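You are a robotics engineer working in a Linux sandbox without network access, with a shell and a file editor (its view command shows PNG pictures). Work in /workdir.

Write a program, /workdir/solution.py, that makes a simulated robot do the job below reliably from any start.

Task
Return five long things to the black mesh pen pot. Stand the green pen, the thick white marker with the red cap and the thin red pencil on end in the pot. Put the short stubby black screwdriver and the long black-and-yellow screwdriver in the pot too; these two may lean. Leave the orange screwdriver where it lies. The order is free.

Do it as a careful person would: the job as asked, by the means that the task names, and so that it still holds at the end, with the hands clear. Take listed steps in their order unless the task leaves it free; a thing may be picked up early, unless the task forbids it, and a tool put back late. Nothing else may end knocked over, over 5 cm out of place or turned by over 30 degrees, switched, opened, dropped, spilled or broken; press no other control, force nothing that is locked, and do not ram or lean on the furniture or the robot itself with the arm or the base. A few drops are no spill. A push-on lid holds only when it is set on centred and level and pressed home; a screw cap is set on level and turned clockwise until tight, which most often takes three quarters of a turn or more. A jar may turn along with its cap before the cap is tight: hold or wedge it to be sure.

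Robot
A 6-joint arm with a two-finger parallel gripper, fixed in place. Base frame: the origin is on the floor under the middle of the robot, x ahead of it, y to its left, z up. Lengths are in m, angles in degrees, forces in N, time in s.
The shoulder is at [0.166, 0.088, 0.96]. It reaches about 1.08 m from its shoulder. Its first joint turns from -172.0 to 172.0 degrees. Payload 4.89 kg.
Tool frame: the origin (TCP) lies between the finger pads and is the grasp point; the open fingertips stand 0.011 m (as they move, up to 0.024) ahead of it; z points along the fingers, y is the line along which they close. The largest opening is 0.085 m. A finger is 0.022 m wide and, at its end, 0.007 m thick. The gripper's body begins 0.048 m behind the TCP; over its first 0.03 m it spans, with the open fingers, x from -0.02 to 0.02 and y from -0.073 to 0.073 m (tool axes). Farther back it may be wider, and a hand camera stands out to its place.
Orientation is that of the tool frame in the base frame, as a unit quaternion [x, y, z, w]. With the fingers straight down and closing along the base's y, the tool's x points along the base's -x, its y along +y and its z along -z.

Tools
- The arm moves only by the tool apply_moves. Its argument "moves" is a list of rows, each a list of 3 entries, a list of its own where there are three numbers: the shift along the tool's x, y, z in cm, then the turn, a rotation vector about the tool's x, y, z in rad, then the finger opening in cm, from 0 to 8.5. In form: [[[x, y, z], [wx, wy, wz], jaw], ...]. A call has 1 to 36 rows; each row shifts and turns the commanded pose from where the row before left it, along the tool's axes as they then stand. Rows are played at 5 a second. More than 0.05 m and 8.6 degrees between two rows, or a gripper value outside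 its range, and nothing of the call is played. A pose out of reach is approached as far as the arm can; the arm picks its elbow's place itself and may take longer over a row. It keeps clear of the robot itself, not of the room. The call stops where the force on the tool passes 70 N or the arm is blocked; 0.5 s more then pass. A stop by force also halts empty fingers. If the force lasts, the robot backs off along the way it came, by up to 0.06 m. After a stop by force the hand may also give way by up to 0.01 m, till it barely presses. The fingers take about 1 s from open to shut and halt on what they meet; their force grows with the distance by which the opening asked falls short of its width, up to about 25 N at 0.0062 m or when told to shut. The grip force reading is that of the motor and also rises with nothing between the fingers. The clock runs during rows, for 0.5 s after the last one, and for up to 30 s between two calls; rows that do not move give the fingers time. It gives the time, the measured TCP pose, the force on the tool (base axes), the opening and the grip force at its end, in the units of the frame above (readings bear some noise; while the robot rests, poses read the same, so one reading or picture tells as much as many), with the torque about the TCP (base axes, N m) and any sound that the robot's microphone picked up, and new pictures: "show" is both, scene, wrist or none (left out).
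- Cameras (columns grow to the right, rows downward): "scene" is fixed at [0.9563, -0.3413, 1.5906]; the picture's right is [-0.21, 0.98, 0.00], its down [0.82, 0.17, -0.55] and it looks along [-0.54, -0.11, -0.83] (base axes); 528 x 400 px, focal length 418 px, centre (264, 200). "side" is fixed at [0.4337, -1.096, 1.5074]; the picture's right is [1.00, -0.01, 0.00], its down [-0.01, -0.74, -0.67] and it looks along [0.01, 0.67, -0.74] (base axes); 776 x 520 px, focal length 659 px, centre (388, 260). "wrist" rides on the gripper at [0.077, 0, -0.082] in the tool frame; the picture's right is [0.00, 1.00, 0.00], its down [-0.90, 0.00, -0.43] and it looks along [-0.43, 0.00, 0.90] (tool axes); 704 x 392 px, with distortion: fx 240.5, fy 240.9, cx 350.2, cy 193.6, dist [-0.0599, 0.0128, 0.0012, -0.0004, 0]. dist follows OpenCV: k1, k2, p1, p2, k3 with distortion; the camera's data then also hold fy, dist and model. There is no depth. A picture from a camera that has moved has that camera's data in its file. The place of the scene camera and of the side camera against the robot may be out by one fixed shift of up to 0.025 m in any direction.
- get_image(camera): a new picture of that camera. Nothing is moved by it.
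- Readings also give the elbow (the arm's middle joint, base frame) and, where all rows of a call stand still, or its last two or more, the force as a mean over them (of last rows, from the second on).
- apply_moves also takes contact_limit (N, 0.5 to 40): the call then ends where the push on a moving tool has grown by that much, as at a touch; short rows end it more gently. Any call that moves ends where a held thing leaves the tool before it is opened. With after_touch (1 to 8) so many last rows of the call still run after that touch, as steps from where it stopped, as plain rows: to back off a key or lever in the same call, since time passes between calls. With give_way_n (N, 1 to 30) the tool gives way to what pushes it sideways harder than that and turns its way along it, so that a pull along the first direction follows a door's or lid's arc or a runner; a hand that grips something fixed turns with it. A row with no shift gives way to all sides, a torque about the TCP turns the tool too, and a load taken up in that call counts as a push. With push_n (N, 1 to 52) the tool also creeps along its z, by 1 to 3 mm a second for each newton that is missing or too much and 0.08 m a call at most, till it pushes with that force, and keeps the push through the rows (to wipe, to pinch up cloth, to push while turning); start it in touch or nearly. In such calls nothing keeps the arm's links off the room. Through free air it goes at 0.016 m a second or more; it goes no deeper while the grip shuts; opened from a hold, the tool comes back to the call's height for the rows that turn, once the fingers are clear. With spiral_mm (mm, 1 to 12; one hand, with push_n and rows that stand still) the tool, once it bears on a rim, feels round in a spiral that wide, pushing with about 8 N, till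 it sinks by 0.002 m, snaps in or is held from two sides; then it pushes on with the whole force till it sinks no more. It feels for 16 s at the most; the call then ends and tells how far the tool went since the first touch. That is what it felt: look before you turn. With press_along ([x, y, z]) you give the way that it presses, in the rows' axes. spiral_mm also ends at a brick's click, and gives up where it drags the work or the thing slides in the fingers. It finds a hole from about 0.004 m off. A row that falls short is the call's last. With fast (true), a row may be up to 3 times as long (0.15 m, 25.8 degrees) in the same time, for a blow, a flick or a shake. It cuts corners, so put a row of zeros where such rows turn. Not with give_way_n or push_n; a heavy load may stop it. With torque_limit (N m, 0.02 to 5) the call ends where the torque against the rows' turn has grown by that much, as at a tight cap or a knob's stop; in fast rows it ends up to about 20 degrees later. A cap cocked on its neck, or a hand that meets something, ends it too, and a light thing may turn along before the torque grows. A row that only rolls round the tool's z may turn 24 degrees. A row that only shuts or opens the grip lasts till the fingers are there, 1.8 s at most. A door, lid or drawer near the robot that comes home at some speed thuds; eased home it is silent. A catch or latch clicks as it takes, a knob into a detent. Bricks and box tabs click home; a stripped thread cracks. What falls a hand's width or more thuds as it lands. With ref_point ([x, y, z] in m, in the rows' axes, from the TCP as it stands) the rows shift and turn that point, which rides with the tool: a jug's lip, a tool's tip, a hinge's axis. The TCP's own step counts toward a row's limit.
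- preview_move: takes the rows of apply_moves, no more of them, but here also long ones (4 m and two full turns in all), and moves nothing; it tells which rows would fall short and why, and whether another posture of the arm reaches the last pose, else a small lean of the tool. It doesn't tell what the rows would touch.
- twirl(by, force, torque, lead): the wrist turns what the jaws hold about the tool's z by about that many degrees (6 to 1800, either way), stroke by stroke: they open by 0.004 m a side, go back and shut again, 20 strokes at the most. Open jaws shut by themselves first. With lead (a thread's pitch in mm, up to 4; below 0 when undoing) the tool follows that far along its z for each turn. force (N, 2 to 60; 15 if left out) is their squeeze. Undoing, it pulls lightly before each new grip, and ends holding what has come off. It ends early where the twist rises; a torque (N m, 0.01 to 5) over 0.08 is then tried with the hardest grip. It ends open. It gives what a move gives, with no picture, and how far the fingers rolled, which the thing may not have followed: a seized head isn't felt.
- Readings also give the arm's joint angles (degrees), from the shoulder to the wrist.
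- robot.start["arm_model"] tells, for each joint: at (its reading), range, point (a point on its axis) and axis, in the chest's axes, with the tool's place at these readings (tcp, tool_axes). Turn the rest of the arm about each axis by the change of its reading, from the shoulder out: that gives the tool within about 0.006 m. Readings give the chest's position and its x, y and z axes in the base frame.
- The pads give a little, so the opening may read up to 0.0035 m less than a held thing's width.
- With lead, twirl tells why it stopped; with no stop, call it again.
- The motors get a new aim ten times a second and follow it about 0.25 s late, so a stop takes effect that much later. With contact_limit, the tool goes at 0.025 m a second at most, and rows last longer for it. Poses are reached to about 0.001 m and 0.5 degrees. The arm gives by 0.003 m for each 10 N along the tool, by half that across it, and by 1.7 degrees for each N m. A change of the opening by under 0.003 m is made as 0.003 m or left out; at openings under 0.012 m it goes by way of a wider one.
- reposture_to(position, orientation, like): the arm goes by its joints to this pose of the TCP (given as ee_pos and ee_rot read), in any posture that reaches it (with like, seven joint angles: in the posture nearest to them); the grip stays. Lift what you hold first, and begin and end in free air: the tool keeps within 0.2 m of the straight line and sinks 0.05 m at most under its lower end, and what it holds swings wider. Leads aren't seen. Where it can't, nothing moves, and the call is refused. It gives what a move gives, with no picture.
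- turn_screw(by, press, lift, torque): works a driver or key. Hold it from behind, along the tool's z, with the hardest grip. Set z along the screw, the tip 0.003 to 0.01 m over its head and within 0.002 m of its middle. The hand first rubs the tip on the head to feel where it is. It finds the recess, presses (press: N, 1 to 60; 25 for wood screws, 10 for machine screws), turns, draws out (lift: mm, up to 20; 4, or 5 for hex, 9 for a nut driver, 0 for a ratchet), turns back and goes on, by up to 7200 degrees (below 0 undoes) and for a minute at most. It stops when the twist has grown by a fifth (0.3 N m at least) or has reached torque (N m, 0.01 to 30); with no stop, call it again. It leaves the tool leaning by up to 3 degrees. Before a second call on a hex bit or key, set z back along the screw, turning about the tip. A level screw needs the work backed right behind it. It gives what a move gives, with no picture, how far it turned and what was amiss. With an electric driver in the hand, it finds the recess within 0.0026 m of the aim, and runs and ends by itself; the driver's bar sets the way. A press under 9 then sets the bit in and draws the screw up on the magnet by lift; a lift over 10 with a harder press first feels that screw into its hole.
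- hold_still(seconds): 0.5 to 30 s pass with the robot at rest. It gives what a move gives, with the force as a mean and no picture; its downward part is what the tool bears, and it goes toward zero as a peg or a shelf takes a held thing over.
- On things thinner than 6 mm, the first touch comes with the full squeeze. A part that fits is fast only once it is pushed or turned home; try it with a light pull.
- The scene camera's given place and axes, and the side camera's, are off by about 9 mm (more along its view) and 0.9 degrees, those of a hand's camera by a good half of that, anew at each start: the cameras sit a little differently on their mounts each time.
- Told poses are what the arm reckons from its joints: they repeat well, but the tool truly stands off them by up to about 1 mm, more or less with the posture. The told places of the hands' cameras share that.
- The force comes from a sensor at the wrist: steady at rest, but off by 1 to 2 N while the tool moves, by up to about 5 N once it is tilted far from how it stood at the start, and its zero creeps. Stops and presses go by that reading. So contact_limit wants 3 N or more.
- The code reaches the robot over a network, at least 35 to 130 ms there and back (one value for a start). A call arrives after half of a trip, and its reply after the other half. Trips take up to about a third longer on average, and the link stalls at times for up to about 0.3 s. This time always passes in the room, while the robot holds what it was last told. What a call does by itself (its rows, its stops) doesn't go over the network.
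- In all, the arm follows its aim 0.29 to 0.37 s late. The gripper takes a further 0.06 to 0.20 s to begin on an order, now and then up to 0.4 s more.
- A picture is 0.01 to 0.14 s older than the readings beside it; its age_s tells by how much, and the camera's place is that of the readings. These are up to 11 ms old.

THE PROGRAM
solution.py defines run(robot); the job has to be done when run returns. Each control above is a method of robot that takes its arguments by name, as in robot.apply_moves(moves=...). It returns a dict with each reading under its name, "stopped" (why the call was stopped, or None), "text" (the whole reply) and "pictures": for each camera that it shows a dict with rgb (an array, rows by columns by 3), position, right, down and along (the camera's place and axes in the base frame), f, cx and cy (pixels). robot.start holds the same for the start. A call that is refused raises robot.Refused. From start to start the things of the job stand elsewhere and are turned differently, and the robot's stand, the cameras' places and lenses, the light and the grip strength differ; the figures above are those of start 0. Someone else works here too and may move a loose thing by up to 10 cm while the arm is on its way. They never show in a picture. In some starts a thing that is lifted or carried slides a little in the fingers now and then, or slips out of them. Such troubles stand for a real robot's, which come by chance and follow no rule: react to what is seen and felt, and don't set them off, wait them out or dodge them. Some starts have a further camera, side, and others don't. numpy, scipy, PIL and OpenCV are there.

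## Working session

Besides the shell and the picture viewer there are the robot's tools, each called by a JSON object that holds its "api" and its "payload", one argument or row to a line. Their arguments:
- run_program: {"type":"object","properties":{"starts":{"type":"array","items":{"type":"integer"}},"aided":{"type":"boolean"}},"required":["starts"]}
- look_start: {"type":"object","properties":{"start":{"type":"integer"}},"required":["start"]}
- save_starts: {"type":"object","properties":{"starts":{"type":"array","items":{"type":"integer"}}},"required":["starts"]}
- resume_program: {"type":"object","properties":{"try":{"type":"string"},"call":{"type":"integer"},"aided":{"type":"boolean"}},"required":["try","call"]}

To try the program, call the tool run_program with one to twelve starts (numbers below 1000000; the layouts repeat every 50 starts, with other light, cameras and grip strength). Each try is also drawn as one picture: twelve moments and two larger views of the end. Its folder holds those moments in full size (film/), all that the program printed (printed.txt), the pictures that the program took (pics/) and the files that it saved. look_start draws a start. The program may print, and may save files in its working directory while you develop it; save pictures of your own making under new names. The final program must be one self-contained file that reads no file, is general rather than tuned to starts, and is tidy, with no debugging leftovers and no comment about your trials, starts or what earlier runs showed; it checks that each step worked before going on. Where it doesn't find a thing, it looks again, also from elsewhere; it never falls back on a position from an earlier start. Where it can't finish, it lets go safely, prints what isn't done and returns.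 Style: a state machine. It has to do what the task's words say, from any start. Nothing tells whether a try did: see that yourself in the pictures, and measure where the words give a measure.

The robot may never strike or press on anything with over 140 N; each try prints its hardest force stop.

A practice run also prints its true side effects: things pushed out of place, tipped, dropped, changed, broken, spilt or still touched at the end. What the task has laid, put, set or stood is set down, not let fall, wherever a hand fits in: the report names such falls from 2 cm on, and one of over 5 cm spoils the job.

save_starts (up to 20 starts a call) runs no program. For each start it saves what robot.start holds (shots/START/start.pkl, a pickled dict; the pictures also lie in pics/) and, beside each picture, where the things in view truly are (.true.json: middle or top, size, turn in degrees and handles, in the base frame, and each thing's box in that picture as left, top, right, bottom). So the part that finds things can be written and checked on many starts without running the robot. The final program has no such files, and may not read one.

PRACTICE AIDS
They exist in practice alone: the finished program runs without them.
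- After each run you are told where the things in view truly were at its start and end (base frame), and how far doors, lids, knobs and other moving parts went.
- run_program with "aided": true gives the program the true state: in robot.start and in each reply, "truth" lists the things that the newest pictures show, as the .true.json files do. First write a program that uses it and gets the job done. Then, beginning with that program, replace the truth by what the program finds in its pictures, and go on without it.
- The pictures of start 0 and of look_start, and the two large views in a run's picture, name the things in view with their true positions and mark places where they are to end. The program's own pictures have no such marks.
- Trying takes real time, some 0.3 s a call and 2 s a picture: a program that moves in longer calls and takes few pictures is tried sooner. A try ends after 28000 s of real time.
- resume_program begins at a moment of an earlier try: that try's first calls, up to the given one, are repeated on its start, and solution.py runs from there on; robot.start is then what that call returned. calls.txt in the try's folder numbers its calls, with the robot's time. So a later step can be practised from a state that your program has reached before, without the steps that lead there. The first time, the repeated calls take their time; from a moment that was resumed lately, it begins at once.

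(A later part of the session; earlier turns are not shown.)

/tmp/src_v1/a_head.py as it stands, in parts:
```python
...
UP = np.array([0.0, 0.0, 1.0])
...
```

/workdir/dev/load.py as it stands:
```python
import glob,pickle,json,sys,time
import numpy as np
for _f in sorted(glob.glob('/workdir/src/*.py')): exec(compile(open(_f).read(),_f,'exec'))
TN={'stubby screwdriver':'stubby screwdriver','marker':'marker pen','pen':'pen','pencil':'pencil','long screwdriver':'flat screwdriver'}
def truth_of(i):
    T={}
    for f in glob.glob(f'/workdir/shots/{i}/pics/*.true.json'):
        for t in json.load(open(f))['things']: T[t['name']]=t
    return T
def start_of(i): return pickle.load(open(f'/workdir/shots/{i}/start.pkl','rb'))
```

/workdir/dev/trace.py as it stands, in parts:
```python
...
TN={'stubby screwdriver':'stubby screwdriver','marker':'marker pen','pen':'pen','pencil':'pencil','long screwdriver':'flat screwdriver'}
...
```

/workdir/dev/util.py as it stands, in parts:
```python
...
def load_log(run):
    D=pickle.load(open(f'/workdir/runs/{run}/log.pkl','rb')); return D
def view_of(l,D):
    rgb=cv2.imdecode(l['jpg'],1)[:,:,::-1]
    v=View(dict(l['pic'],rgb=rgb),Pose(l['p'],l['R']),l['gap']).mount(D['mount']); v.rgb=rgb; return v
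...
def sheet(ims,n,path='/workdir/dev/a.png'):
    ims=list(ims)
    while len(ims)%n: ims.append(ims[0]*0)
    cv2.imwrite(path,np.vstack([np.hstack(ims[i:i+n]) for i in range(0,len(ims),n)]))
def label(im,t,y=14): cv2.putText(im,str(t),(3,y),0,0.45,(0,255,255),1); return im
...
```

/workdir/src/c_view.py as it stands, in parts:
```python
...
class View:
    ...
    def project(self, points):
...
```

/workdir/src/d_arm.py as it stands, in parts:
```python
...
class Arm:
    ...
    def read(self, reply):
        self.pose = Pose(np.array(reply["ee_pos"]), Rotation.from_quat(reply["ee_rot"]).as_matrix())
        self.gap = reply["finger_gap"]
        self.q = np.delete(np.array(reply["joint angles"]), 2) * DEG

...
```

{"api": "run_program", "payload": {
  "starts": [8,9,10,11,12,13,14,15],
  "aided": true
}}

```text
start 8: the program ran to its end; ended at 595 s after 313 calls; force stops 0; side effects: none; picture: runs/014_start8/film.png
truly, at the start (base frame, m): pen middle [0.697, -0.464, 0.755], turned 164.0 degrees; pen pot middle [0.383, -0.779, 0.799], turned 113.0 degrees; marker pen middle [0.492, -0.497, 0.759], turned -32.0 degrees; pencil middle [0.586, -0.38, 0.754], turned -80.0 degrees; stubby screwdriver middle [0.132, -0.48, 0.766], turned 145.0 degrees; flat screwdriver middle [0.329, -0.606, 0.765], turned -109.0 degrees; parts scale tare button middle [0.035, -0.634, 0.769], slid to -0.0 (shut 0.0, open 0.002)
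truly, at the end (base frame, m): pen middle [0.36, -0.768, 0.824], turned 161.0 degrees; pen pot middle [0.385, -0.78, 0.799], turned 114.0 degrees; marker pen middle [0.373, -0.8, 0.821], turned -72.0 degrees; pencil middle [0.403, -0.753, 0.839], turned 60.0 degrees; stubby screwdriver middle [0.398, -0.786, 0.801], turned 156.0 degrees; flat screwdriver middle [0.379, -0.741, 0.857], turned -69.0 degrees; orange rescue stick middle [0.527, -0.822, 0.754], turned -105.0 degrees; blue backup stick middle [0.537, -0.775, 0.754], turned -70.0 degrees; white data plug at the switch middle [0.465, -0.926, 0.765], turned -180.0 degrees; spare drive middle [0.6, -0.788, 0.751], turned -156.0 degrees; brass spacer middle [0.593, -0.847, 0.753], turned -75.0 degrees; brass spacer middle [0.578, -0.875, 0.753], turned -118.0 degrees; brass spacer middle [0.615, -0.832, 0.753], turned -20.0 degrees; brass spacer middle [0.612, -0.862, 0.753], turned -160.0 degrees; memory card middle [0.604, -0.728, 0.751], turned 162.0 degrees; memory card middle [0.598, -0.678, 0.751], turned -140.0 degrees
truly, parts that move: parts scale tare button slides from 0 (shut) to 2 (open) mm: -0 at the start, -0 to -0 on the way, -0 at the end; right arrow key slides from 0 (shut) to 2 (open) mm: -0 at the start, -0 to -0 on the way, -0 at the end; down arrow key slides from 0 (shut) to 2 (open) mm: -0 at the start, -0 to -0 on the way, -0 at the end; left arrow key slides from 0 (shut) to 2 (open) mm: -0 at the start, -0 to -0 on the way, -0 at the end; up arrow key slides from 0 (shut) to 2 (open) mm: -0 at the start, -0 to -0 on the way, -0 at the end; right Ctrl key slides from 0 (shut) to 2 (open) mm: -0 at the start, -0 to -0 on the way, -0 at the end; right Shift key slides from 0 (shut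) to 2 (open) mm: -0 at the start, -0 to -0 on the way, -0 at the end; red power slider slides from 0 (shut) to 11 (open) mm: 11 at the start, 11 to 11 on the way, 11 at the end
take: stopped in row 5: the held thing left the tool; the commanded pose is now the measured one
Not sure: the stubby screwdriver went into the pot, but shows neither there nor on the bench.
Not sure: the pen went into the pot, but shows neither there nor on the bench.
Not sure: the long screwdriver went into the pot, but shows neither there nor on the bench.

start 9: the program ran to its end; ended at 4146 s after 2183 calls; force stops 0; side effects: none; picture: runs/014_start9/film.png
truly, at the start (base frame, m): pen middle [0.388, 0.862, 0.755], turned 37.0 degrees; pen pot middle [0.661, 0.477, 0.799], turned -29.0 degrees; marker pen middle [0.412, 0.653, 0.759], turned -104.0 degrees; pencil middle [0.292, 0.461, 0.754], turned 1.0 degrees; stubby screwdriver middle [0.646, 0.606, 0.766], turned 162.0 degrees; flat screwdriver middle [0.605, 0.363, 0.765], turned -5.0 degrees
truly, at the end (base frame, m): pen middle [0.658, 0.448, 0.825], turned 64.0 degrees; pen pot middle [0.661, 0.476, 0.799], turned -31.0 degrees; marker pen middle [0.682, 0.463, 0.821], turned 33.0 degrees; pencil middle [0.634, 0.492, 0.839], turned 134.0 degrees; stubby screwdriver middle [0.665, 0.489, 0.801], turned -114.0 degrees; flat screwdriver middle [0.628, 0.454, 0.858], turned 26.0 degrees
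truly, parts that move: left arrow key slides from 0 (shut) to 2 (open) mm: -0 at the start, -0 to -0 on the way, -0 at the end; down arrow key slides from 0 (shut) to 2 (open) mm: -0 at the start, -0 to -0 on the way, -0 at the end; right arrow key slides from 0 (shut) to 2 (open) mm: -0 at the start, -0 to -0 on the way, -0 at the end; right Ctrl key slides from 0 (shut) to 2 (open) mm: -0 at the start, -0 to -0 on the way, -0 at the end; Alt Gr key slides from 0 (shut) to 2 (open) mm: -0 at the start, -0 to -0 on the way, -0 at the end; up arrow key slides from 0 (shut) to 2 (open) mm: -0 at the start, -0 to -0 on the way, -0 at the end; space bar slides from 0 (shut) to 2 (open) mm: -0 at the start, -0 to -0 on the way, -0 at the end; parts scale tare button slides from 0 (shut) to 2 (open) mm: -0 at the start, -0 to -0 on the way, -0 at the end
l short of where it was sent
verify: the arm fell short of where it was sent
verify: the arm fell short of where it was sent
verify: the arm fell short of where it was sent
verify: the arm fell short of where it was sent
verify: the arm fell short of where it was sent
verify: the arm fell short of where it was sent
verify: the arm fell short of where it was sent
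verify: the arm fell short of where it was sent
verify: the arm fell short of where it was sent
verify: the arm fell short of where it was sent
verify: the arm fell short of where it was sent
verify: the arm fell short of where it was sent
verify: the arm fell short of where it was sent
verify: the arm fell short of where it was sent
verify: the arm fell short of where it was sent
verify: the arm fell short of where it was sent
verify: the arm fell short of where it was sent
verify: the arm fell short of where it was sent
verify: the arm fell short of where it was sent
verify: the arm fell short of where it was sent
verify: the arm fell short of where it was sent
verify: the arm fell short of where it was sent
verify: the arm fell short of where it was sent
verify: the arm fell short of where it was sent
verify: the arm fell short of where it was sent
verify: the arm fell short of where it was sent
verify: the arm fell short of where it was sent
verify: the arm fell short of where it was sent
verify: the arm fell short of where it was sent
verify: the arm fell short of where it was sent
verify: the arm fell short of where it was sent
verify: the arm fell short of where it was sent
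verify: the arm fell short of where it was sent
verify: the arm fell short of where it was sent
verify: the arm fell short of where it was sent
verify: the arm fell short of where it was sent
verify: the arm fell short of where it was sent
verify: the arm fell short of where it was sent
verify: the arm fell short of where it was sent
verify: the arm fell short of where it was sent
approach: there is no way to take the stubby screwdriver
approach: the long screwdriver is not where it was seen
search: the arm fell short of where it was sent
search: the arm fell short of where it was sent
search: the arm fell short of where it was sent
search: the arm fell short of where it was sent
search: the arm fell short of where it was sent
search: the arm fell short of where it was sent
search: the arm fell short of where it was sent
Not done: the stubby screwdriver is not in the pot.
Not done: the long screwdriver is not in the pot.

start 10: the program ran to its end; ended at 3859 s after 2021 calls; force stops 0; side effects: none; picture: runs/014_start10/film.png
truly, at the start (base frame, m): pen middle [0.33, 0.794, 0.755], turned -67.0 degrees; pen pot middle [0.78, 0.486, 0.799], turned -39.0 degrees; marker pen middle [0.266, 0.663, 0.759], turned -35.0 degrees; pencil middle [0.569, 0.566, 0.754], turned 113.0 degrees; stubby screwdriver middle [0.434, 0.486, 0.766], turned 12.0 degrees; flat screwdriver middle [0.535, 0.35, 0.765], turned -90.0 degrees; nut middle [0.598, 0.002, 0.768], turned -90.0 degrees; parts scale tare button middle [0.584, 0.135, 0.769], slid to -0.0 (shut 0.0, open 0.002); nut middle [0.594, -0.042, 0.768], turned -40.0 degrees; nut middle [0.63, -0.024, 0.768], turned -65.0 degrees; steel parts dish middle [0.61, -0.02, 0.771], turned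 -90.0 degrees; parts scale middle [0.67, 0.19, 0.759], turned -90.0 degrees; sponge middle [0.75, -0.035, 0.766]
truly, at the end (base frame, m): pen middle [0.767, 0.459, 0.824], turned -103.0 degrees; pen pot middle [0.779, 0.484, 0.799], turned -38.0 degrees; marker pen middle [0.793, 0.486, 0.817], turned 80.0 degrees; pencil middle [0.755, 0.504, 0.839], turned 122.0 degrees; stubby screwdriver middle [0.774, 0.501, 0.8], turned 178.0 degrees; flat screwdriver middle [0.535, 0.35, 0.765], turned -90.0 degrees
truly, parts that move: parts scale tare button slides from 0 (shut) to 2 (open) mm: -0 at the start, -0 to -0 on the way, -0 at the end; right Ctrl key slides from 0 (shut) to 2 (open) mm: -0 at the start, -0 to -0 on the way, -0 at the end; Alt Gr key slides from 0 (shut) to 2 (open) mm: -0 at the start, -0 to -0 on the way, -0 at the end; Slash key slides from 0 (shut) to 2 (open) mm: -0 at the start, -0 to -0 on the way, -0 at the end; right Shift key slides from 0 (shut) to 2 (open) mm: -0 at the start, -0 to -0 on the way, -0 at the end; full stop key slides from 0 (shut) to 2 (open) mm: -0 at the start, -0 to -0 on the way, -0 at the end; space bar slides from 0 (shut) to 2 (open) mm: -0 at the start, -0 to -0 on the way, -0 at the end; Comma key slides from 0 (shut) to 2 (open) mm: -0 at the start, -0 to -0 on the way, -0 at the end
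seen
approach: the stubby screwdriver is not where it was seen
search: the arm fell short of where it was sent
search: the arm fell short of where it was sent
search: the arm fell short of where it was sent
search: the arm fell short of where it was sent
search: the arm fell short of where it was sent
search: the arm fell short of where it was sent
search: the arm fell short of where it was sent
search: the arm fell short of where it was sent
search: the arm fell short of where it was sent
search: the arm fell short of where it was sent
search: the arm fell short of where it was sent
verify: the arm fell short of where it was sent
verify: the arm fell short of where it was sent
verify: the arm fell short of where it was sent
verify: the arm fell short of where it was sent
verify: the arm fell short of where it was sent
verify: the arm fell short of where it was sent
verify: the arm fell short of where it was sent
verify: the arm fell short of where it was sent
verify: the arm fell short of where it was sent
verify: the arm fell short of where it was sent
verify: the arm fell short of where it was sent
verify: the arm fell short of where it was sent
verify: the arm fell short of where it was sent
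verify: the arm fell short of where it was sent
verify: the arm fell short of where it was sent
verify: the arm fell short of where it was sent
verify: the arm fell short of where it was sent
verify: the arm fell short of where it was sent
verify: the arm fell short of where it was sent
verify: the arm fell short of where it was sent
verify: the arm fell short of where it was sent
verify: the arm fell short of where it was sent
verify: the arm fell short of where it was sent
verify: the arm fell short of where it was sent
verify: the arm fell short of where it was sent
verify: the arm fell short of where it was sent
verify: the arm fell short of where it was sent
verify: the arm fell short of where it was sent
verify: the arm fell short of where it was sent
verify: the arm fell short of where it was sent
verify: the arm fell short of where it was sent
verify: the arm fell short of where it was sent
verify: the arm fell short of where it was sent
verify: the arm fell short of where it was sent
verify: the arm fell short of where it was sent
verify: the arm fell short of where it was sent
Not done: the stubby screwdriver is not in the pot.
Not sure: the pen went into the pot, but shows neither there nor on the bench.
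Not done: the long screwdriver is not in the pot.

start 11: the program ran to its end; ended at 1676 s after 817 calls; force stops 0; side effects: none; picture: runs/014_start11/film.png
truly, at the start (base frame, m): pen middle [0.726, -0.361, 0.755], turned -21.0 degrees; pen pot middle [0.425, -0.751, 0.799], turned 96.0 degrees; marker pen middle [0.496, -0.77, 0.759], turned 92.0 degrees; pencil middle [0.64, -0.469, 0.754], turned 32.0 degrees; stubby screwdriver middle [0.403, -0.349, 0.766], turned 143.0 degrees; flat screwdriver middle [0.269, -0.633, 0.765], turned 95.0 degrees; parts scale tare button middle [0.085, -0.634, 0.769], slid to -0.0 (shut 0.0, open 0.002); nut middle [-0.048, -0.648, 0.768], turned -180.0 degrees; nut middle [-0.092, -0.644, 0.768], turned -130.0 degrees; steel parts dish middle [-0.07, -0.66, 0.771], turned 180.0 degrees; nut middle [-0.074, -0.68, 0.768], turned -155.0 degrees; parts scale middle [0.14, -0.72, 0.759], turned 180.0 degrees
truly, at the end (base frame, m): pen middle [0.428, -0.744, 0.813], turned -163.0 degrees; pen pot middle [0.426, -0.755, 0.799], turned 94.0 degrees; marker pen middle [0.407, -0.771, 0.822], turned -128.0 degrees; pencil middle [0.444, -0.759, 0.826], turned -39.0 degrees; stubby screwdriver middle [0.438, -0.763, 0.801], turned 142.0 degrees; flat screwdriver middle [0.252, -0.639, 0.777], turned 33.0 degrees; blue backup stick middle [0.587, -0.775, 0.754], turned -70.0 degrees; orange rescue stick middle [0.577, -0.822, 0.754], turned -105.0 degrees; cross screwdriver middle [0.338, -0.935, 0.765], turned -94.0 degrees; white data plug at the switch middle [0.515, -0.926, 0.765], turned -180.0 degrees; red power slider middle [0.45, -0.99, 0.783], slid to 0.011 (shut 0.0, open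 0.011); network switch middle [0.5, -0.973, 0.765], turned -180.0 degrees; spare drive middle [0.65, -0.788, 0.751], turned -156.0 degrees; memory card middle [0.654, -0.728, 0.751], turned 162.0 degrees; brass spacer middle [0.628, -0.875, 0.753], turned -118.0 degrees; memory card middle [0.648, -0.678, 0.751], turned -140.0 degrees
truly, parts that move: parts scale tare button slides from 0 (shut) to 2 (open) mm: -0 at the start, -0 to -0 on the way, -0 at the end; right arrow key slides from 0 (shut) to 2 (open) mm: -0 at the start, -0 to -0 on the way, -0 at the end; down arrow key slides from 0 (shut) to 2 (open) mm: -0 at the start, -0 to -0 on the way, -0 at the end; up arrow key slides from 0 (shut) to 2 (open) mm: -0 at the start, -0 to -0 on the way, -0 at the end; left arrow key slides from 0 (shut) to 2 (open) mm: -0 at the start, -0 to -0 on the way, -0 at the end; Alt Gr key slides from 0 (shut) to 2 (open) mm: -0 at the start, -0 to -0 on the way, -0 at the end; right Ctrl key slides from 0 (shut) to 2 (open) mm: -0 at the start, -0 to -0 on the way, -0 at the end; space bar slides from 0 (shut) to 2 (open) mm: -0 at the start, -0 to -0 on the way, -0 at the end
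ow 4: the held thing left the tool; the commanded pose is now the measured one
insert: the long screwdriver didn't get to the bottom of the pot
insert: the long screwdriver didn't get to the bottom of the pot
insert: the long screwdriver didn't get to the bottom of the pot
insert: the long screwdriver didn't get to the bottom of the pot
take: stopped in row 6: the held thing left the tool; the commanded pose is now the measured one
insert: the long screwdriver didn't get to the bottom of the pot
insert: the long screwdriver didn't get to the bottom of the pot
insert: the long screwdriver didn't get to the bottom of the pot
insert: the long screwdriver didn't get to the bottom of the pot
insert: the long screwdriver didn't get to the bottom of the pot
insert: the long screwdriver didn't get to the bottom of the pot
insert: the long screwdriver didn't get to the bottom of the pot
insert: the long screwdriver didn't get to the bottom of the pot
insert: the long screwdriver didn't get to the bottom of the pot
insert: the long screwdriver didn't get to the bottom of the pot
insert: the long screwdriver didn't get to the bottom of the pot
insert: the long screwdriver didn't get to the bottom of the pot
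insert: the long screwdriver didn't get to the bottom of the pot
insert: the long screwdriver didn't get to the bottom of the pot
insert: the long screwdriver didn't get to the bottom of the pot
insert: the long screwdriver didn't get to the bottom of the pot
approach: the stubby screwdriver is not where it was seen
The stubby screwdriver is nowhere to be seen.
take: stopped in row 5: the held thing left the tool; the commanded pose is now the measured one
insert: the stubby screwdriver didn't get to the bottom of the pot
insert: the stubby screwdriver didn't get to the bottom of the pot
insert: the stubby screwdriver didn't get to the bottom of the pot
insert: the stubby screwdriver didn't get to the bottom of the pot
insert: the stubby screwdriver didn't get to the bottom of the pot
insert: the stubby screwdriver didn't get to the bottom of the pot
insert: the stubby screwdriver didn't get to the bottom of the pot
insert: the stubby screwdriver didn't get to the bottom of the pot
take: stopped in row 5: the held thing left the tool; the commanded pose is now the measured one
The long screwdriver is nowhere to be seen.
The long screwdriver is nowhere to be seen.
Not done: the stubby screwdriver is not in the pot.
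Not done: the long screwdriver is not in the pot.

start 12: the program ran to its end; ended at 558 s after 300 calls; force stops 0; side effects: none; picture: runs/014_start12/film.png
truly, at the start (base frame, m): pen middle [0.717, -0.295, 0.755], turned -9.0 degrees; pen pot middle [0.451, -0.735, 0.799], turned 178.0 degrees; marker pen middle [0.775, -0.484, 0.759], turned 1.0 degrees; pencil middle [0.591, -0.41, 0.754], turned -46.0 degrees; stubby screwdriver middle [0.377, -0.483, 0.766], turned -179.0 degrees; flat screwdriver middle [0.25, -0.585, 0.765], turned -180.0 degrees
truly, at the end (base frame, m): pen middle [0.426, -0.729, 0.825], turned -18.0 degrees; pen pot middle [0.452, -0.736, 0.799], turned 178.0 degrees; marker pen middle [0.434, -0.75, 0.821], turned -67.0 degrees; pencil middle [0.458, -0.705, 0.84], turned 81.0 degrees; stubby screwdriver middle [0.463, -0.742, 0.801], turned 142.0 degrees; flat screwdriver middle [0.43, -0.702, 0.858], turned -47.0 degrees; memory card middle [0.604, -0.728, 0.751], turned 162.0 degrees; spare drive middle [0.6, -0.788, 0.751], turned -156.0 degrees; memory card middle [0.598, -0.678, 0.751], turned -140.0 degrees; blue backup stick middle [0.537, -0.775, 0.754], turned -70.0 degrees; brass spacer middle [0.615, -0.832, 0.753], turned -20.0 degrees; brass spacer middle [0.593, -0.847, 0.753], turned -75.0 degrees; orange rescue stick middle [0.527, -0.822, 0.754], turned -105.0 degrees; brass spacer middle [0.612, -0.862, 0.753], turned -160.0 degrees; brass spacer middle [0.578, -0.875, 0.753], turned -118.0 degrees; spare video plug middle [0.594, -0.958, 0.755], turned 18.0 degrees
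truly, parts that move: right Ctrl key slides from 0 (shut) to 2 (open) mm: -0 at the start, -0 to -0 on the way, -0 at the end; Alt Gr key slides from 0 (shut) to 2 (open) mm: -0 at the start, -0 to -0 on the way, -0 at the end; space bar slides from 0 (shut) to 2 (open) mm: -0 at the start, -0 to -0 on the way, -0 at the end; full stop key slides from 0 (shut) to 2 (open) mm: -0 at the start, -0 to -0 on the way, -0 at the end; Comma key slides from 0 (shut) to 2 (open) mm: -0 at the start, -0 to -0 on the way, -0 at the end; Slash key slides from 0 (shut) to 2 (open) mm: -0 at the start, -0 to -0 on the way, -0 at the end; M key slides from 0 (shut) to 2 (open) mm: -0 at the start, -0 to -0 on the way, -0 at the end; right Shift key slides from 0 (shut) to 2 (open) mm: -0 at the start, -0 to -0 on the way, -0 at the end
Not sure: the stubby screwdriver went into the pot, but shows neither there nor on the bench.
Not sure: the pen went into the pot, but shows neither there nor on the bench.
Not sure: the long screwdriver went into the pot, but shows neither there nor on the bench.

start 13: the program ran to its end; ended at 517 s after 263 calls; force stops 0; side effects: none; picture: runs/014_start13/film.png
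truly, at the start (base frame, m): pen middle [0.608, -0.471, 0.755], turned 44.0 degrees; pen pot middle [0.294, -0.763, 0.799], turned -12.0 degrees; marker pen middle [0.781, -0.496, 0.759], turned 142.0 degrees; pencil middle [0.339, -0.476, 0.754], turned 178.0 degrees; stubby screwdriver middle [0.46, -0.405, 0.766], turned 103.0 degrees; flat screwdriver middle [0.422, -0.779, 0.765], turned 91.0 degrees
truly, at the end (base frame, m): pen middle [0.294, -0.765, 0.813], turned 68.0 degrees; pen pot middle [0.296, -0.761, 0.799], turned -12.0 degrees; marker pen middle [0.274, -0.753, 0.821], turned -75.0 degrees; pencil middle [0.319, -0.741, 0.839], turned -140.0 degrees; stubby screwdriver middle [0.307, -0.767, 0.801], turned 137.0 degrees; flat screwdriver middle [0.281, -0.724, 0.858], turned -62.0 degrees; parts scale middle [0.14, -0.77, 0.759], turned 180.0 degrees; parts scale tare button middle [0.085, -0.684, 0.769], slid to -0.0 (shut 0.0, open 0.002); pliers middle [0.201, -0.952, 0.758], turned 168.0 degrees; cross screwdriver middle [0.338, -0.985, 0.765], turned -94.0 degrees; empty tape core middle [0.2, -1.05, 0.759], turned 180.0 degrees; nut middle [-0.048, -0.698, 0.768], turned -180.0 degrees; insulating tape middle [0.265, -1.065, 0.759], turned 180.0 degrees; red power slider middle [0.45, -1.04, 0.783], slid to 0.011 (shut 0.0, open 0.011); nut middle [-0.074, -0.73, 0.768], turned -155.0 degrees; steel parts dish middle [-0.07, -0.71, 0.771], turned 180.0 degrees
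truly, parts that move: right arrow key slides from 0 (shut) to 2 (open) mm: -0 at the start, -0 to -0 on the way, -0 at the end; down arrow key slides from 0 (shut) to 2 (open) mm: -0 at the start, -0 to -0 on the way, -0 at the end; left arrow key slides from 0 (shut) to 2 (open) mm: -0 at the start, -0 to -0 on the way, -0 at the end; up arrow key slides from 0 (shut) to 2 (open) mm: -0 at the start, -0 to -0 on the way, -0 at the end; right Ctrl key slides from 0 (shut) to 2 (open) mm: -0 at the start, -0 to -0 on the way, -0 at the end; right Shift key slides from 0 (shut) to 2 (open) mm: -0 at the start, -0 to -0 on the way, -0 at the end; Alt Gr key slides from 0 (shut) to 2 (open) mm: -0 at the start, -0 to -0 on the way, -0 at the end; parts scale tare button slides from 0 (shut) to 2 (open) mm: -0 at the start, -0 to -0 on the way, -0 at the end
insert: the marker didn't get to the bottom of the pot
approach: there is no way to take the stubby screwdriver
approach: there is no way to take the stubby screwdriver
approach: there is no way to take the stubby screwdriver
approach: there is no way to take the stubby screwdriver
insert: the long screwdriver didn't get to the bottom of the pot
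approach: there is no way to take the stubby screwdriver
approach: there is no way to take the stubby screwdriver
approach: there is no way to take the stubby screwdriver
approach: there is no way to take the stubby screwdriver
approach: there is no way to take the stubby screwdriver
approach: there is no way to take the stubby screwdriver
approach: there is no way to take the stubby screwdriver
approach: there is no way to take the stubby screwdriver
approach: there is no way to take the stubby screwdriver
approach: there is no way to take the stubby screwdriver
Not done: the stubby screwdriver is not in the pot.

start 14: the program ran to its end; ended at 4099 s after 2170 calls; force stops 0; side effects: none; picture: runs/014_start14/film.png
truly, at the start (base frame, m): pen middle [0.404, 0.791, 0.755], turned -34.0 degrees; pen pot middle [0.703, 0.34, 0.799], turned 1.0 degrees; marker pen middle [0.338, 0.617, 0.759], turned -102.0 degrees; pencil middle [0.435, 0.445, 0.754], turned 124.0 degrees; stubby screwdriver middle [0.307, 0.334, 0.766], turned -139.0 degrees; flat screwdriver middle [0.535, 0.3, 0.765], turned -90.0 degrees
truly, at the end (base frame, m): pen middle [0.7, 0.314, 0.824], turned -116.0 degrees; pen pot middle [0.706, 0.342, 0.799], turned 2.0 degrees; marker pen middle [0.728, 0.326, 0.827], turned -121.0 degrees; pencil middle [0.677, 0.356, 0.839], turned 145.0 degrees; stubby screwdriver middle [0.714, 0.353, 0.801], turned -104.0 degrees; flat screwdriver middle [0.669, 0.33, 0.858], turned 20.0 degrees
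truly, parts that move: left arrow key slides from 0 (shut) to 2 (open) mm: -0 at the start, -0 to -0 on the way, -0 at the end; Alt Gr key slides from 0 (shut) to 2 (open) mm: -0 at the start, -0 to -0 on the way, -0 at the end; down arrow key slides from 0 (shut) to 2 (open) mm: -0 at the start, -0 to -0 on the way, -0 at the end; right Ctrl key slides from 0 (shut) to 2 (open) mm: -0 at the start, -0 to -0 on the way, -0 at the end; right arrow key slides from 0 (shut) to 2 (open) mm: -0 at the start, -0 to -0 on the way, -0 at the end; space bar slides from 0 (shut) to 2 (open) mm: -0 at the start, -0 to -0 on the way, -0 at the end; up arrow key slides from 0 (shut) to 2 (open) mm: -0 at the start, -0 to -0 on the way, -0 at the end; Comma key slides from 0 (shut) to 2 (open) mm: -0 at the start, -0 to -0 on the way, -0 at the end
eld thing left the tool; the commanded pose is now the measured one
take: stopped in row 5: the held thing left the tool; the commanded pose is now the measured one
verify: the arm fell short of where it was sent
verify: the arm fell short of where it was sent
verify: the arm fell short of where it was sent
verify: the arm fell short of where it was sent
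verify: the arm fell short of where it was sent
verify: the arm fell short of where it was sent
verify: the arm fell short of where it was sent
verify: the arm fell short of where it was sent
verify: the arm fell short of where it was sent
verify: the arm fell short of where it was sent
verify: the arm fell short of where it was sent
verify: the arm fell short of where it was sent
verify: the arm fell short of where it was sent
verify: the arm fell short of where it was sent
verify: the arm fell short of where it was sent
verify: the arm fell short of where it was sent
verify: the arm fell short of where it was sent
verify: the arm fell short of where it was sent
verify: the arm fell short of where it was sent
verify: the arm fell short of where it was sent
verify: the arm fell short of where it was sent
verify: the arm fell short of where it was sent
verify: the arm fell short of where it was sent
verify: the arm fell short of where it was sent
verify: the arm fell short of where it was sent
verify: the arm fell short of where it was sent
verify: the arm fell short of where it was sent
verify: the arm fell short of where it was sent
verify: the arm fell short of where it was sent
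verify: the arm fell short of where it was sent
verify: the arm fell short of where it was sent
verify: the arm fell short of where it was sent
verify: the arm fell short of where it was sent
verify: the arm fell short of where it was sent
verify: the arm fell short of where it was sent
verify: the arm fell short of where it was sent
verify: the arm fell short of where it was sent
verify: the arm fell short of where it was sent
verify: the arm fell short of where it was sent
verify: the arm fell short of where it was sent
verify: the arm fell short of where it was sent
verify: the arm fell short of where it was sent
verify: the arm fell short of where it was sent
verify: the arm fell short of where it was sent
Not done: the stubby screwdriver is not in the pot.
Not sure: the pen went into the pot, but shows neither there nor on the bench.
Not sure: the long screwdriver went into the pot, but shows neither there nor on the bench.

start 15: the program ran to its end; ended at 619 s after 320 calls; force stops 0; side effects: none; picture: runs/014_start15/film.png
truly, at the start (base frame, m): pen middle [0.441, 0.879, 0.755], turned 107.0 degrees; pen pot middle [0.667, 0.249, 0.799], turned 72.0 degrees; marker pen middle [0.459, 0.647, 0.759], turned 99.0 degrees; pencil middle [0.4, 0.373, 0.754], turned 84.0 degrees; stubby screwdriver middle [0.398, 0.151, 0.766], turned 169.0 degrees; flat screwdriver middle [0.535, 0.25, 0.765], turned -90.0 degrees
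truly, at the end (base frame, m): pen middle [0.657, 0.223, 0.825], turned 95.0 degrees; pen pot middle [0.666, 0.249, 0.799], turned 71.0 degrees; marker pen middle [0.679, 0.229, 0.821], turned 19.0 degrees; pencil middle [0.67, 0.269, 0.828], turned 43.0 degrees; stubby screwdriver middle [0.673, 0.262, 0.801], turned -132.0 degrees; flat screwdriver middle [0.631, 0.232, 0.858], turned 30.0 degrees; parts scale middle [0.67, 0.09, 0.759], turned -90.0 degrees; pliers middle [0.852, 0.151, 0.758], turned -102.0 degrees; cross screwdriver middle [0.885, 0.288, 0.765], turned -4.0 degrees; empty tape core middle [0.95, 0.15, 0.759], turned -90.0 degrees; insulating tape middle [0.965, 0.215, 0.759], turned -90.0 degrees; red power slider middle [0.94, 0.4, 0.783], slid to 0.011 (shut 0.0, open 0.011); blue backup stick middle [0.725, 0.537, 0.754], turned 20.0 degrees; white data plug at the switch middle [0.876, 0.465, 0.765], turned -90.0 degrees; orange rescue stick middle [0.772, 0.527, 0.754], turned -15.0 degrees; steel parts dish middle [0.61, -0.12, 0.771], turned -90.0 degrees
truly, parts that move: left arrow key slides from 0 (shut) to 2 (open) mm: -0 at the start, -0 to -0 on the way, -0 at the end; Alt Gr key slides from 0 (shut) to 2 (open) mm: -0 at the start, -0 to -0 on the way, -0 at the end; right Ctrl key slides from 0 (shut) to 2 (open) mm: -0 at the start, -0 to -0 on the way, -0 at the end; down arrow key slides from 0 (shut) to 2 (open) mm: -0 at the start, -0 to -0 on the way, -0 at the end; right arrow key slides from 0 (shut) to 2 (open) mm: -0 at the start, -0 to -0 on the way, -0 at the end; space bar slides from 0 (shut) to 2 (open) mm: -0 at the start, -0 to -0 on the way, -0 at the end; up arrow key slides from 0 (shut) to 2 (open) mm: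 -0 at the start, -0 to -0 on the way, -0 at the end; Comma key slides from 0 (shut) to 2 (open) mm: -0 at the start, -0 to -0 on the way, -0 at the end
verify: the arm fell short of where it was sent
verify: the arm fell short of where it was sent
verify: the arm fell short of where it was sent
```

```bash
cd /workdir; for s in 8 9 10 11 12 13 14 15; do echo == $s; grep -E "^ *[0-9]+ +[0-9]+ verify +(stub|mark|pen|pncl|drvr)" runs/014_start$s/trace.txt | head -15 | awk '{printf "%s:%s/%s(%s) ", $4,$5,$7,$NF; } END{print ""}'; done; grep -h "fell short" runs/014_start{9,10,14,15}/trace.txt | sed 's/.* at //' | sort | uniq -c | sort -rn | head
```

```text
== 8
stub:0.54/3(30) stub:0.60/2(30) mark:0.55/1(15) stub:0.50/3(30) mark:0.56/1(15) pen:0.35/9(4) stub:0.39/4(30) mark:0.54/2(15) pen:0.37/9(4) pncl:0.61/8(10) stub:0.06/8(30) mark:0.44/1(15) pen:0.19/9(4) pncl:0.39/9(10) drvr:0.17/14(8) 
== 9
stub:0.57/3(30) stub:0.56/2(30) mark:0.60/0(15) stub:0.48/3(30) mark:0.60/0(15) pen:0.52/6(4) stub:0.39/2(30) mark:0.59/1(15) pen:0.52/6(4) pncl:0.65/9(10) mark:0.58/0(15) pen:0.32/5(4) pncl:0.48/9(10) 
== 10
stub:0.50/4(30) stub:0.47/1(30) mark:0.54/7(8) mark:0.55/29(25) pen:0.34/8(4) 
== 11
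stub:0.45/4(30) stub:0.36/4(30) mark:0.57/1(15) stub:0.42/4(30) mark:0.57/1(15) pen:0.50/6(4) stub:0.39/5(30) mark:0.56/1(15) pen:0.45/6(4) pncl:0.58/9(10) stub:0.36/5(30) mark:0.55/1(15) pen:0.48/7(4) pncl:0.58/9(10) stub:0.33/5(30) 
== 12
stub:0.54/4(30) stub:0.40/4(30) mark:0.54/1(15) stub:0.33/4(30) mark:0.53/0(15) pen:0.49/8(4) stub:0.41/2(30) mark:0.49/2(15) pen:0.49/7(4) pncl:0.59/8(10) stub:0.12/4(30) mark:0.42/1(15) pen:0.28/5(4) pncl:0.38/9(10) drvr:0.18/12(8) 
== 13
stub:0.47/4(30) mark:0.61/1(15) mark:0.67/1(15) pen:0.49/35(34) mark:0.68/1(15) pen:0.49/35(34) pncl:0.60/7(6) mark:0.56/2(15) pen:0.39/37(32) pncl:0.42/9(6) drvr:0.37/13(8) 
== 14
stub:0.56/1(30) stub:0.59/0(30) mark:0.52/1(10) stub:0.57/0(30) mark:0.52/2(10) pen:0.36/9(4) stub:0.46/1(30) mark:0.51/3(10) pen:0.35/8(4) pncl:0.56/9(10) 
== 15
stub:0.44/5(30) stub:0.38/5(30) mark:0.60/1(15) stub:0.39/5(30) mark:0.62/1(15) pen:0.54/4(4) stub:0.31/4(30) mark:0.56/3(15) pen:0.55/6(4) pncl:0.65/9(10) stub:0.31/19(30) mark:0.53/1(15) pen:0.34/9(4) pncl:0.73/33(32) drvr:0.39/13(8) 
      9 [0.    0.434 1.104]
      7 [0.033 0.44  1.121]
      7 [-0.     0.434  1.105]
      7 [-0.     0.434  1.104]
      6 [-1.000e-03  4.340e-01  1.105e+00]
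      6 [-1.000e-03  4.340e-01  1.104e+00]
      6 [-0.     0.435  1.105]
      5 [0.033 0.441 1.121]
      5 [0.033 0.44  1.12 ]
      5 [0.032 0.44  1.12 ]
```

```bash
cd /workdir && grep -v "held 0.00" runs/014_start11/trace.txt | cut -c1-130 | sed -n 1,130p
```

```text
  20    36 survey   locate_pot ok 0.58 err [1. 0.]
  20    36 survey   locate drvr 0.74 [ 0.27  -0.634] err -1 -1 -2 yaw 0
  20    36 survey   locate pncl 0.73 [ 0.641 -0.468] err 2 0 -0 yaw -0
  20    36 survey   locate pen 0.60 [ 0.727 -0.36 ] err 1 1 0 yaw -0
  20    36 survey   locate mark 0.76 [ 0.496 -0.768] err 2 0 0 yaw -1
  20    36 survey   locate stub 0.71 [ 0.401 -0.348] err 2 -0 -1 yaw -3
  20    36 survey   bench 0.7502 mount [ 4.4  0.4  1.7  0.4 -0.6 -6.4]
  22    48 approach locate stub 0.74 [ 0.401 -0.347] err 3 -0 -1 yaw -3
  25    54 approach locate stub 0.65 [ 0.4   -0.346] err 5 0 -1 yaw -1
  26    56 approach stub end 1 slant 90 potting 0 -> take
  28    61 take       touch dz -4.6 F [0.4, -0.1, 0.2]
  32    65 take     gap 35.6
  34    71 lay        touch z 66 F [0.0, 0.1, 0.0]
  34    71 lay      TROUBLE stub Trouble('stopped in row 4: the held thing left the tool; the commanded pose is now the measured o
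  41    82 search   locate stub 0.77 [ 0.382 -0.381] err 3 -0 -1 yaw -1
  43    89 approach locate stub 0.64 [ 0.382 -0.382] err 3 1 -1 yaw -4
  46    94 approach locate stub 0.67 [ 0.387 -0.382] err -1 1 -2 yaw -4
  47    96 approach stub end -1 slant 35 potting 1 -> take
  49   101 take       touch dz -1.6 F [0.9, -2.3, -0.4]
  53   105 take     gap 6.0
  55   110 carry    locate_pot ok 0.76 err [1. 1.]
  55   110 carry    slot r 15 az 40 hand 40 -> insert
  58   115 insert   pot_strayed ok 0.83 err [-1.  1.]
  60   122 insert     touch foot [14. -7.  2.] F [0.8, -1.9, -0.4]
  61   122 insert   pot_strayed ok 0.79 err [-0.  1.]
  61   122 insert   -> release
  70   137 verify   locate_pot ok 0.72 err [ 1. -0.]
  70   137 verify     stub 0.45 lean 4 az 51 err 2 -1 -2 yaw -164 true 30
  72   142 approach locate mark 0.79 [ 0.494 -0.768] err 2 1 0 yaw -0
  75   147 approach locate mark 0.80 [ 0.494 -0.768] err 2 2 0 yaw -1
  76   148 approach mark end -1 slant 45 potting 1 -> take
  78   154 take       touch dz -3.6 F [0.4, -2.3, -0.6]
  82   158 take     gap 20.0
  84   163 carry    locate_pot ok 0.76 err [1. 1.]
  84   163 carry    slot r 23 az -70 hand 0 -> insert
  87   168 insert   pot_strayed ok 0.73 err [1. 0.]
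  89   176 insert     touch foot [-17. -14.   2.] F [0.8, -2.5, -0.3]
  90   176 insert   pot_strayed ok 0.67 err [0. 2.]
  90   176 insert   -> release
  99   189 verify   locate_pot ok 0.62 err [ 1. -0.]
  99   189 verify     stub 0.36 lean 4 az 65 err 2 -1 -2 yaw -150 true 30
  99   189 verify     mark 0.57 lean 1 az -29 err 2 1 1 yaw -32 true 15
 101   196 approach locate pen 0.71 [ 0.725 -0.36 ] err -1 0 0 yaw -0
 104   201 approach locate pen 0.78 [ 0.725 -0.36 ] err -1 0 0 yaw -0
 105   202 approach pen end 1 slant 45 potting 1 -> take
 107   207 take       touch dz -2.7 F [1.1, -2.1, -0.7]
 111   211 take     gap 12.0
 113   217 carry    locate_pot ok 0.57 err [1. 0.]
 113   217 carry    slot r 18 az -125 hand 0 -> insert
 116   222 insert   pot_strayed ok 0.67 err [1. 1.]
 118   230 insert     touch foot [-17.   5.   1.] F [1.5, -2.6, -0.5]
 119   230 insert   pot_strayed ok 0.73 err [-0.  2.]
 119   230 insert   -> release
 128   244 verify   locate_pot ok 0.60 err [1. 1.]
 128   244 verify     stub 0.42 lean 4 az 117 err 2 -3 1 yaw -99 true 30
 128   244 verify     mark 0.57 lean 1 az -39 err 2 1 2 yaw -43 true 15
 128   244 verify     pen 0.50 lean 6 az -167 err 1 1 0 yaw -13 true 4
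 130   249 approach locate pncl 0.73 [ 0.64  -0.467] err 1 1 -0 yaw -0
 133   254 approach locate pncl 0.81 [ 0.64  -0.467] err 1 1 -0 yaw -0
 134   256 approach pncl end -1 slant 45 potting 1 -> take
 136   260 take       touch dz -2.9 F [-0.1, 0.2, 0.3]
 140   265 take     gap 7.6
 142   269 carry    locate_pot ok 0.51 err [1. 0.]
 142   269 carry    slot r 18 az 120 hand 0 -> insert
 145   274 insert   pot_strayed ok 0.41 err [1. 1.]
 147   282 insert     touch foot [12. 13. -1.] F [0.8, -2.6, 0.0]
 148   282 insert   pot_strayed ok 0.55 err [1. 4.]
 148   282 insert   -> release
 157   296 verify   locate_pot ok 0.57 err [0. 1.]
 157   296 verify     stub 0.39 lean 5 az 146 err 2 -11 2 yaw -70 true 30
 157   296 verify     mark 0.56 lean 1 az -37 err 2 1 2 yaw -41 true 15
 157   296 verify     pen 0.45 lean 6 az -159 err 1 1 1 yaw -5 true 4
 157   296 verify     pncl 0.58 lean 9 az 112 err 2 1 -0 yaw -4 true 10
 159   300 approach locate drvr 0.82 [ 0.27  -0.633] err -0 -1 -2 yaw -0
 162   308 approach locate drvr 0.78 [ 0.27  -0.636] err -3 -1 -2 yaw 0
 163   310 approach drvr end 1 slant 65 potting 1 -> take
 165   315 take       touch dz -4.5 F [-0.2, 0.4, 0.5]
 169   320 take     gap 33.2
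 171   322 carry    locate_pot ok 0.48 err [0. 0.]
 171   322 carry    slot r 10 az 180 hand 0 -> insert
 174   329 insert   pot_strayed ok 0.00 err [0. 0.]
 176   337 insert     touch foot [-2.  9.  2.] F [0.4, -3.9, -1.5]
 177   337 insert   pot_strayed NO 0.33 err [ 1. 10.]
 177   337 insert   TROUBLE drvr Trouble("the long screwdriver didn't get to the bottom of the pot") gap 33.2 at [ 0.408 -0.693  0
 181   344 carry    locate_pot ok 0.50 err [1. 0.]
 181   344 carry    slot r 10 az 165 hand 0 -> insert
 184   351 insert   pot_strayed ok 0.00 err [1. 0.]
 186   359 insert     touch foot [-1.  9.  2.] F [-0.1, -3.4, -1.9]
 187   359 insert   pot_strayed NO 0.33 err [-5. 10.]
 187   359 insert   TROUBLE drvr Trouble("the long screwdriver didn't get to the bottom of the pot") gap 33.2 at [ 0.42  -0.691  0
 191   365 carry    locate_pot ok 0.50 err [1. 0.]
 191   365 carry    slot r 10 az 345 hand 0 -> insert
 194   373 insert   pot_strayed ok 0.00 err [1. 0.]
 195   376 insert     touch foot [  1. -12.  53.] F [0.2, -3.2, -0.7]
 195   376 insert   TROUBLE drvr Trouble("the long screwdriver didn't get to the bottom of the pot") gap 33.2 at [ 0.423 -0.752  0
 199   382 carry    locate_pot ok 0.48 err [1. 0.]
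 199   382 carry    slot r 10 az 90 hand 0 -> insert
 202   389 insert   pot_strayed ok 0.00 err [1. 0.]
 203   393 insert     touch foot [11.  3. 53.] F [0.5, -2.7, -1.6]
 203   393 insert   TROUBLE drvr Trouble("the long screwdriver didn't get to the bottom of the pot") gap 33.2 at [ 0.433 -0.738  0
 208   411 lay        touch z 25 F [-0.1, 0.4, 0.4]
 216   423 verify   locate_pot ok 0.55 err [0. 0.]
 216   423 verify     stub 0.36 lean 5 az 174 err 2 -10 8 yaw -42 true 30
 216   423 verify     mark 0.55 lean 1 az -52 err 2 1 2 yaw -56 true 15
 216   423 verify     pen 0.48 lean 7 az -158 err 0 2 2 yaw -4 true 4
 216   423 verify     pncl 0.58 lean 9 az 113 err 2 0 -0 yaw -3 true 10
 218   428 approach locate drvr 0.82 [ 0.269 -0.635] err -3 -0 -2 yaw 1
 221   436 approach locate drvr 0.79 [ 0.269 -0.636] err -4 -1 -2 yaw 0
 222   437 approach drvr end 1 slant 65 potting 1 -> take
 224   443 take       touch dz -4.5 F [0.3, 0.1, 0.7]
 227   447 take     TROUBLE drvr Trouble('stopped in row 6: the held thing left the tool; the commanded pose is now the measured o
 236   457 search   locate drvr 0.75 [ 0.262 -0.646] err -2 1 -2 yaw 1
 238   460 approach locate drvr 0.81 [ 0.263 -0.647] err -3 0 -2 yaw 2
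 241   468 approach locate drvr 0.76 [ 0.263 -0.648] err -4 0 -2 yaw 1
 242   470 approach drvr end 1 slant 65 potting 1 -> take
 244   475 take       touch dz -4.5 F [-0.2, 1.0, 0.3]
 248   480 take     gap 33.6
 250   482 carry    locate_pot ok 0.50 err [ 1. -0.]
 250   482 carry    slot r 10 az 180 hand 0 -> insert
 253   489 insert   pot_strayed ok 0.00 err [ 1. -0.]
 255   498 insert     touch foot [-2.  9.  1.] F [-0.1, -3.5, -1.9]
 256   498 insert   pot_strayed NO 0.32 err [-4.  9.]
 256   498 insert   TROUBLE drvr Trouble("the long screwdriver didn't get to the bottom of the pot") gap 32.8 at [ 0.408 -0.694  0
 260   504 carry    locate_pot ok 0.51 err [1. 0.]
 260   504 carry    slot r 10 az 165 hand 0 -> insert
 263   511 insert   pot_strayed ok 0.00 err [1. 0.]
 265   520 insert     touch foot [-0.  8.  1.] F [0.4, -3.4, -1.9]
 266   520 insert   pot_strayed NO 0.35 err [-5. 12.]
 266   520 insert   TROUBLE drvr Trouble("the long screwdriver didn't get to the bottom of the pot") gap 32.8 at [ 0.42  -0.692  0
 270   526 carry    locate_pot ok 0.50 err [1. 0.]
```

```bash
cd /workdir && python3 - <<'E'
exec(open('/workdir/dev/util.py').read())
ims=[]
for run,lo,hi in (('014_start8',0,999),('014_start12',0,999),('014_start13',0,999),('014_start15',0,999)):
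    D=load_log(run); L=[l for l in D['log'] if l['state']=='verify' and 'long screwdriver' in l['potted']][:5]
    for l in L:
        v=view_of(l,D); c=v.project(l['pot']+0.11*UP); x,y=int(np.clip(c[0]-100,0,504)),int(np.clip(c[1]-115,0,162))
        ims.append(label(cv2.resize(np.clip(v.rgb[y:y+230,x:x+200,::-1]*1.3,0,255).astype(np.uint8),None,fx=1.3,fy=1.3,interpolation=cv2.INTER_CUBIC),run[4:]+' %d'%l['n']))
    while len(ims)%5: ims.append(ims[0]*0)
    print({k:(t['tilt'],t['foot_top_z']) for k,t in L[0]['truth'].items() if k in TN.values()})
sheet(ims,5)
E
grep -v "held 0.00" runs/014_start13/trace.txt | cut -c1-120 | sed -n '19,62p'
```

```text
{'flat screwdriver': (101, [0.749, 0.966]), 'stubby screwdriver': (97, [0.751, 0.85]), 'pencil': (94, [0.754, 0.925]), 'pen': (95, [0.753, 0.896]), 'marker pen': (90, [0.754, 0.889])}
{'flat screwdriver': (99, [0.749, 0.967]), 'pen': (94, [0.753, 0.896]), 'stubby screwdriver': (97, [0.751, 0.85]), 'marker pen': (90, [0.754, 0.889]), 'pencil': (97, [0.754, 0.925])}
{'stubby screwdriver': (97, [0.751, 0.85]), 'marker pen': (90, [0.754, 0.889]), 'pen': (67, [0.75, 0.876]), 'flat screwdriver': (99, [0.749, 0.967]), 'pencil': (97, [0.753, 0.925])}
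{'stubby screwdriver': (97, [0.751, 0.85]), 'pen': (95, [0.753, 0.896]), 'pencil': (61, [0.753, 0.902]), 'marker pen': (90, [0.754, 0.889]), 'flat screwdriver': (99, [0.749, 0.967])}
  53   110 carry    locate_pot ok 0.72 err [1. 2.]
  53   110 carry    slot r 15 az 40 hand 40 -> insert
  56   114 insert   pot_strayed ok 0.85 err [0. 2.]
  58   122 insert     touch foot [ 13. -10.   0.] F [-1.0, -1.0, 1.4]
  59   122 insert   pot_strayed ok 0.90 err [-0.  2.]
  59   122 insert   -> release
  68   137 verify   locate_pot ok 0.76 err [0. 2.]
  68   137 verify     stub 0.47 lean 4 az 47 err 1 1 -2 yaw -170 true 30
  70   144 approach locate mark 0.80 [ 0.778 -0.495] err 2 1 1 yaw 1
  73   149 approach locate mark 0.82 [ 0.778 -0.495] err 3 1 1 yaw 1
  74   150 approach mark end -1 slant 65 potting 1 -> take
  76   156 take       touch dz -2.9 F [-1.1, -0.6, 0.9]
  80   160 take     gap 20.1
  82   165 carry    locate_pot ok 0.73 err [1. 2.]
  82   165 carry    slot r 23 az -55 hand 0 -> insert
  85   171 insert   pot_strayed ok 0.00 err [1. 2.]
  87   177 insert     touch foot [-16. -16.   4.] F [-0.8, -1.0, 2.3]
  88   177 insert   pot_strayed NO 0.61 err [12. 13.]
  88   177 insert   TROUBLE mark Trouble("the marker didn't get to the bottom of the pot") gap 20.1 at [ 0.275 -0.762  0
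  92   183 carry    locate_pot ok 0.73 err [1. 2.]
  92   183 carry    slot r 23 az -115 hand 0 -> insert
  95   188 insert   pot_strayed ok 0.00 err [1. 2.]
  97   195 insert     touch foot [-23.   5.   5.] F [-0.7, -0.5, 2.0]
  98   195 insert   pot_strayed ok 0.35 err [0. 2.]
  98   195 insert   -> release
 107   209 verify   locate_pot ok 0.64 err [0. 2.]
 113   220 verify   locate_pot ok 0.65 err [0. 2.]
 117   227 verify   locate stub NO [0.44, 0.43, 0.39]
 131   254 verify   locate stub NO [0.42, 0.38, 0.37]
 149   288 verify   locate stub 0.48 [ 0.591 -0.999] err -200 -300 -66 yaw -51
 149   288 verify     mark 0.61 lean 1 az 44 err 3 2 -0 yaw 20 true 15
 149   288 approach TROUBLE stub Trouble('there is no way to take the stubby screwdriver') gap 30.0 at [ 0.5   -0.871  1
 151   296 approach locate pen 0.67 [ 0.607 -0.468] err 1 2 1 yaw 1
 154   300 approach locate pen 0.77 [ 0.608 -0.469] err 1 2 1 yaw 1
 155   302 approach pen end 1 slant 45 potting 1 -> take
 157   307 take       touch dz -2.2 F [-1.1, -0.4, 1.6]
 161   311 take     gap 11.9
 163   314 carry    locate_pot ok 0.63 err [1. 2.]
 163   314 carry    slot r 18 az -185 hand 0 -> insert
 166   320 insert   pot_strayed ok 0.61 err [0. 1.]
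 168   327 insert     touch foot [-2. 18.  3.] F [-0.8, -0.8, 2.0]
 169   327 insert   pot_strayed ok 0.69 err [0. 3.]
 169   327 insert   -> release
 178   340 verify   locate_pot ok 0.58 err [0. 2.]
```

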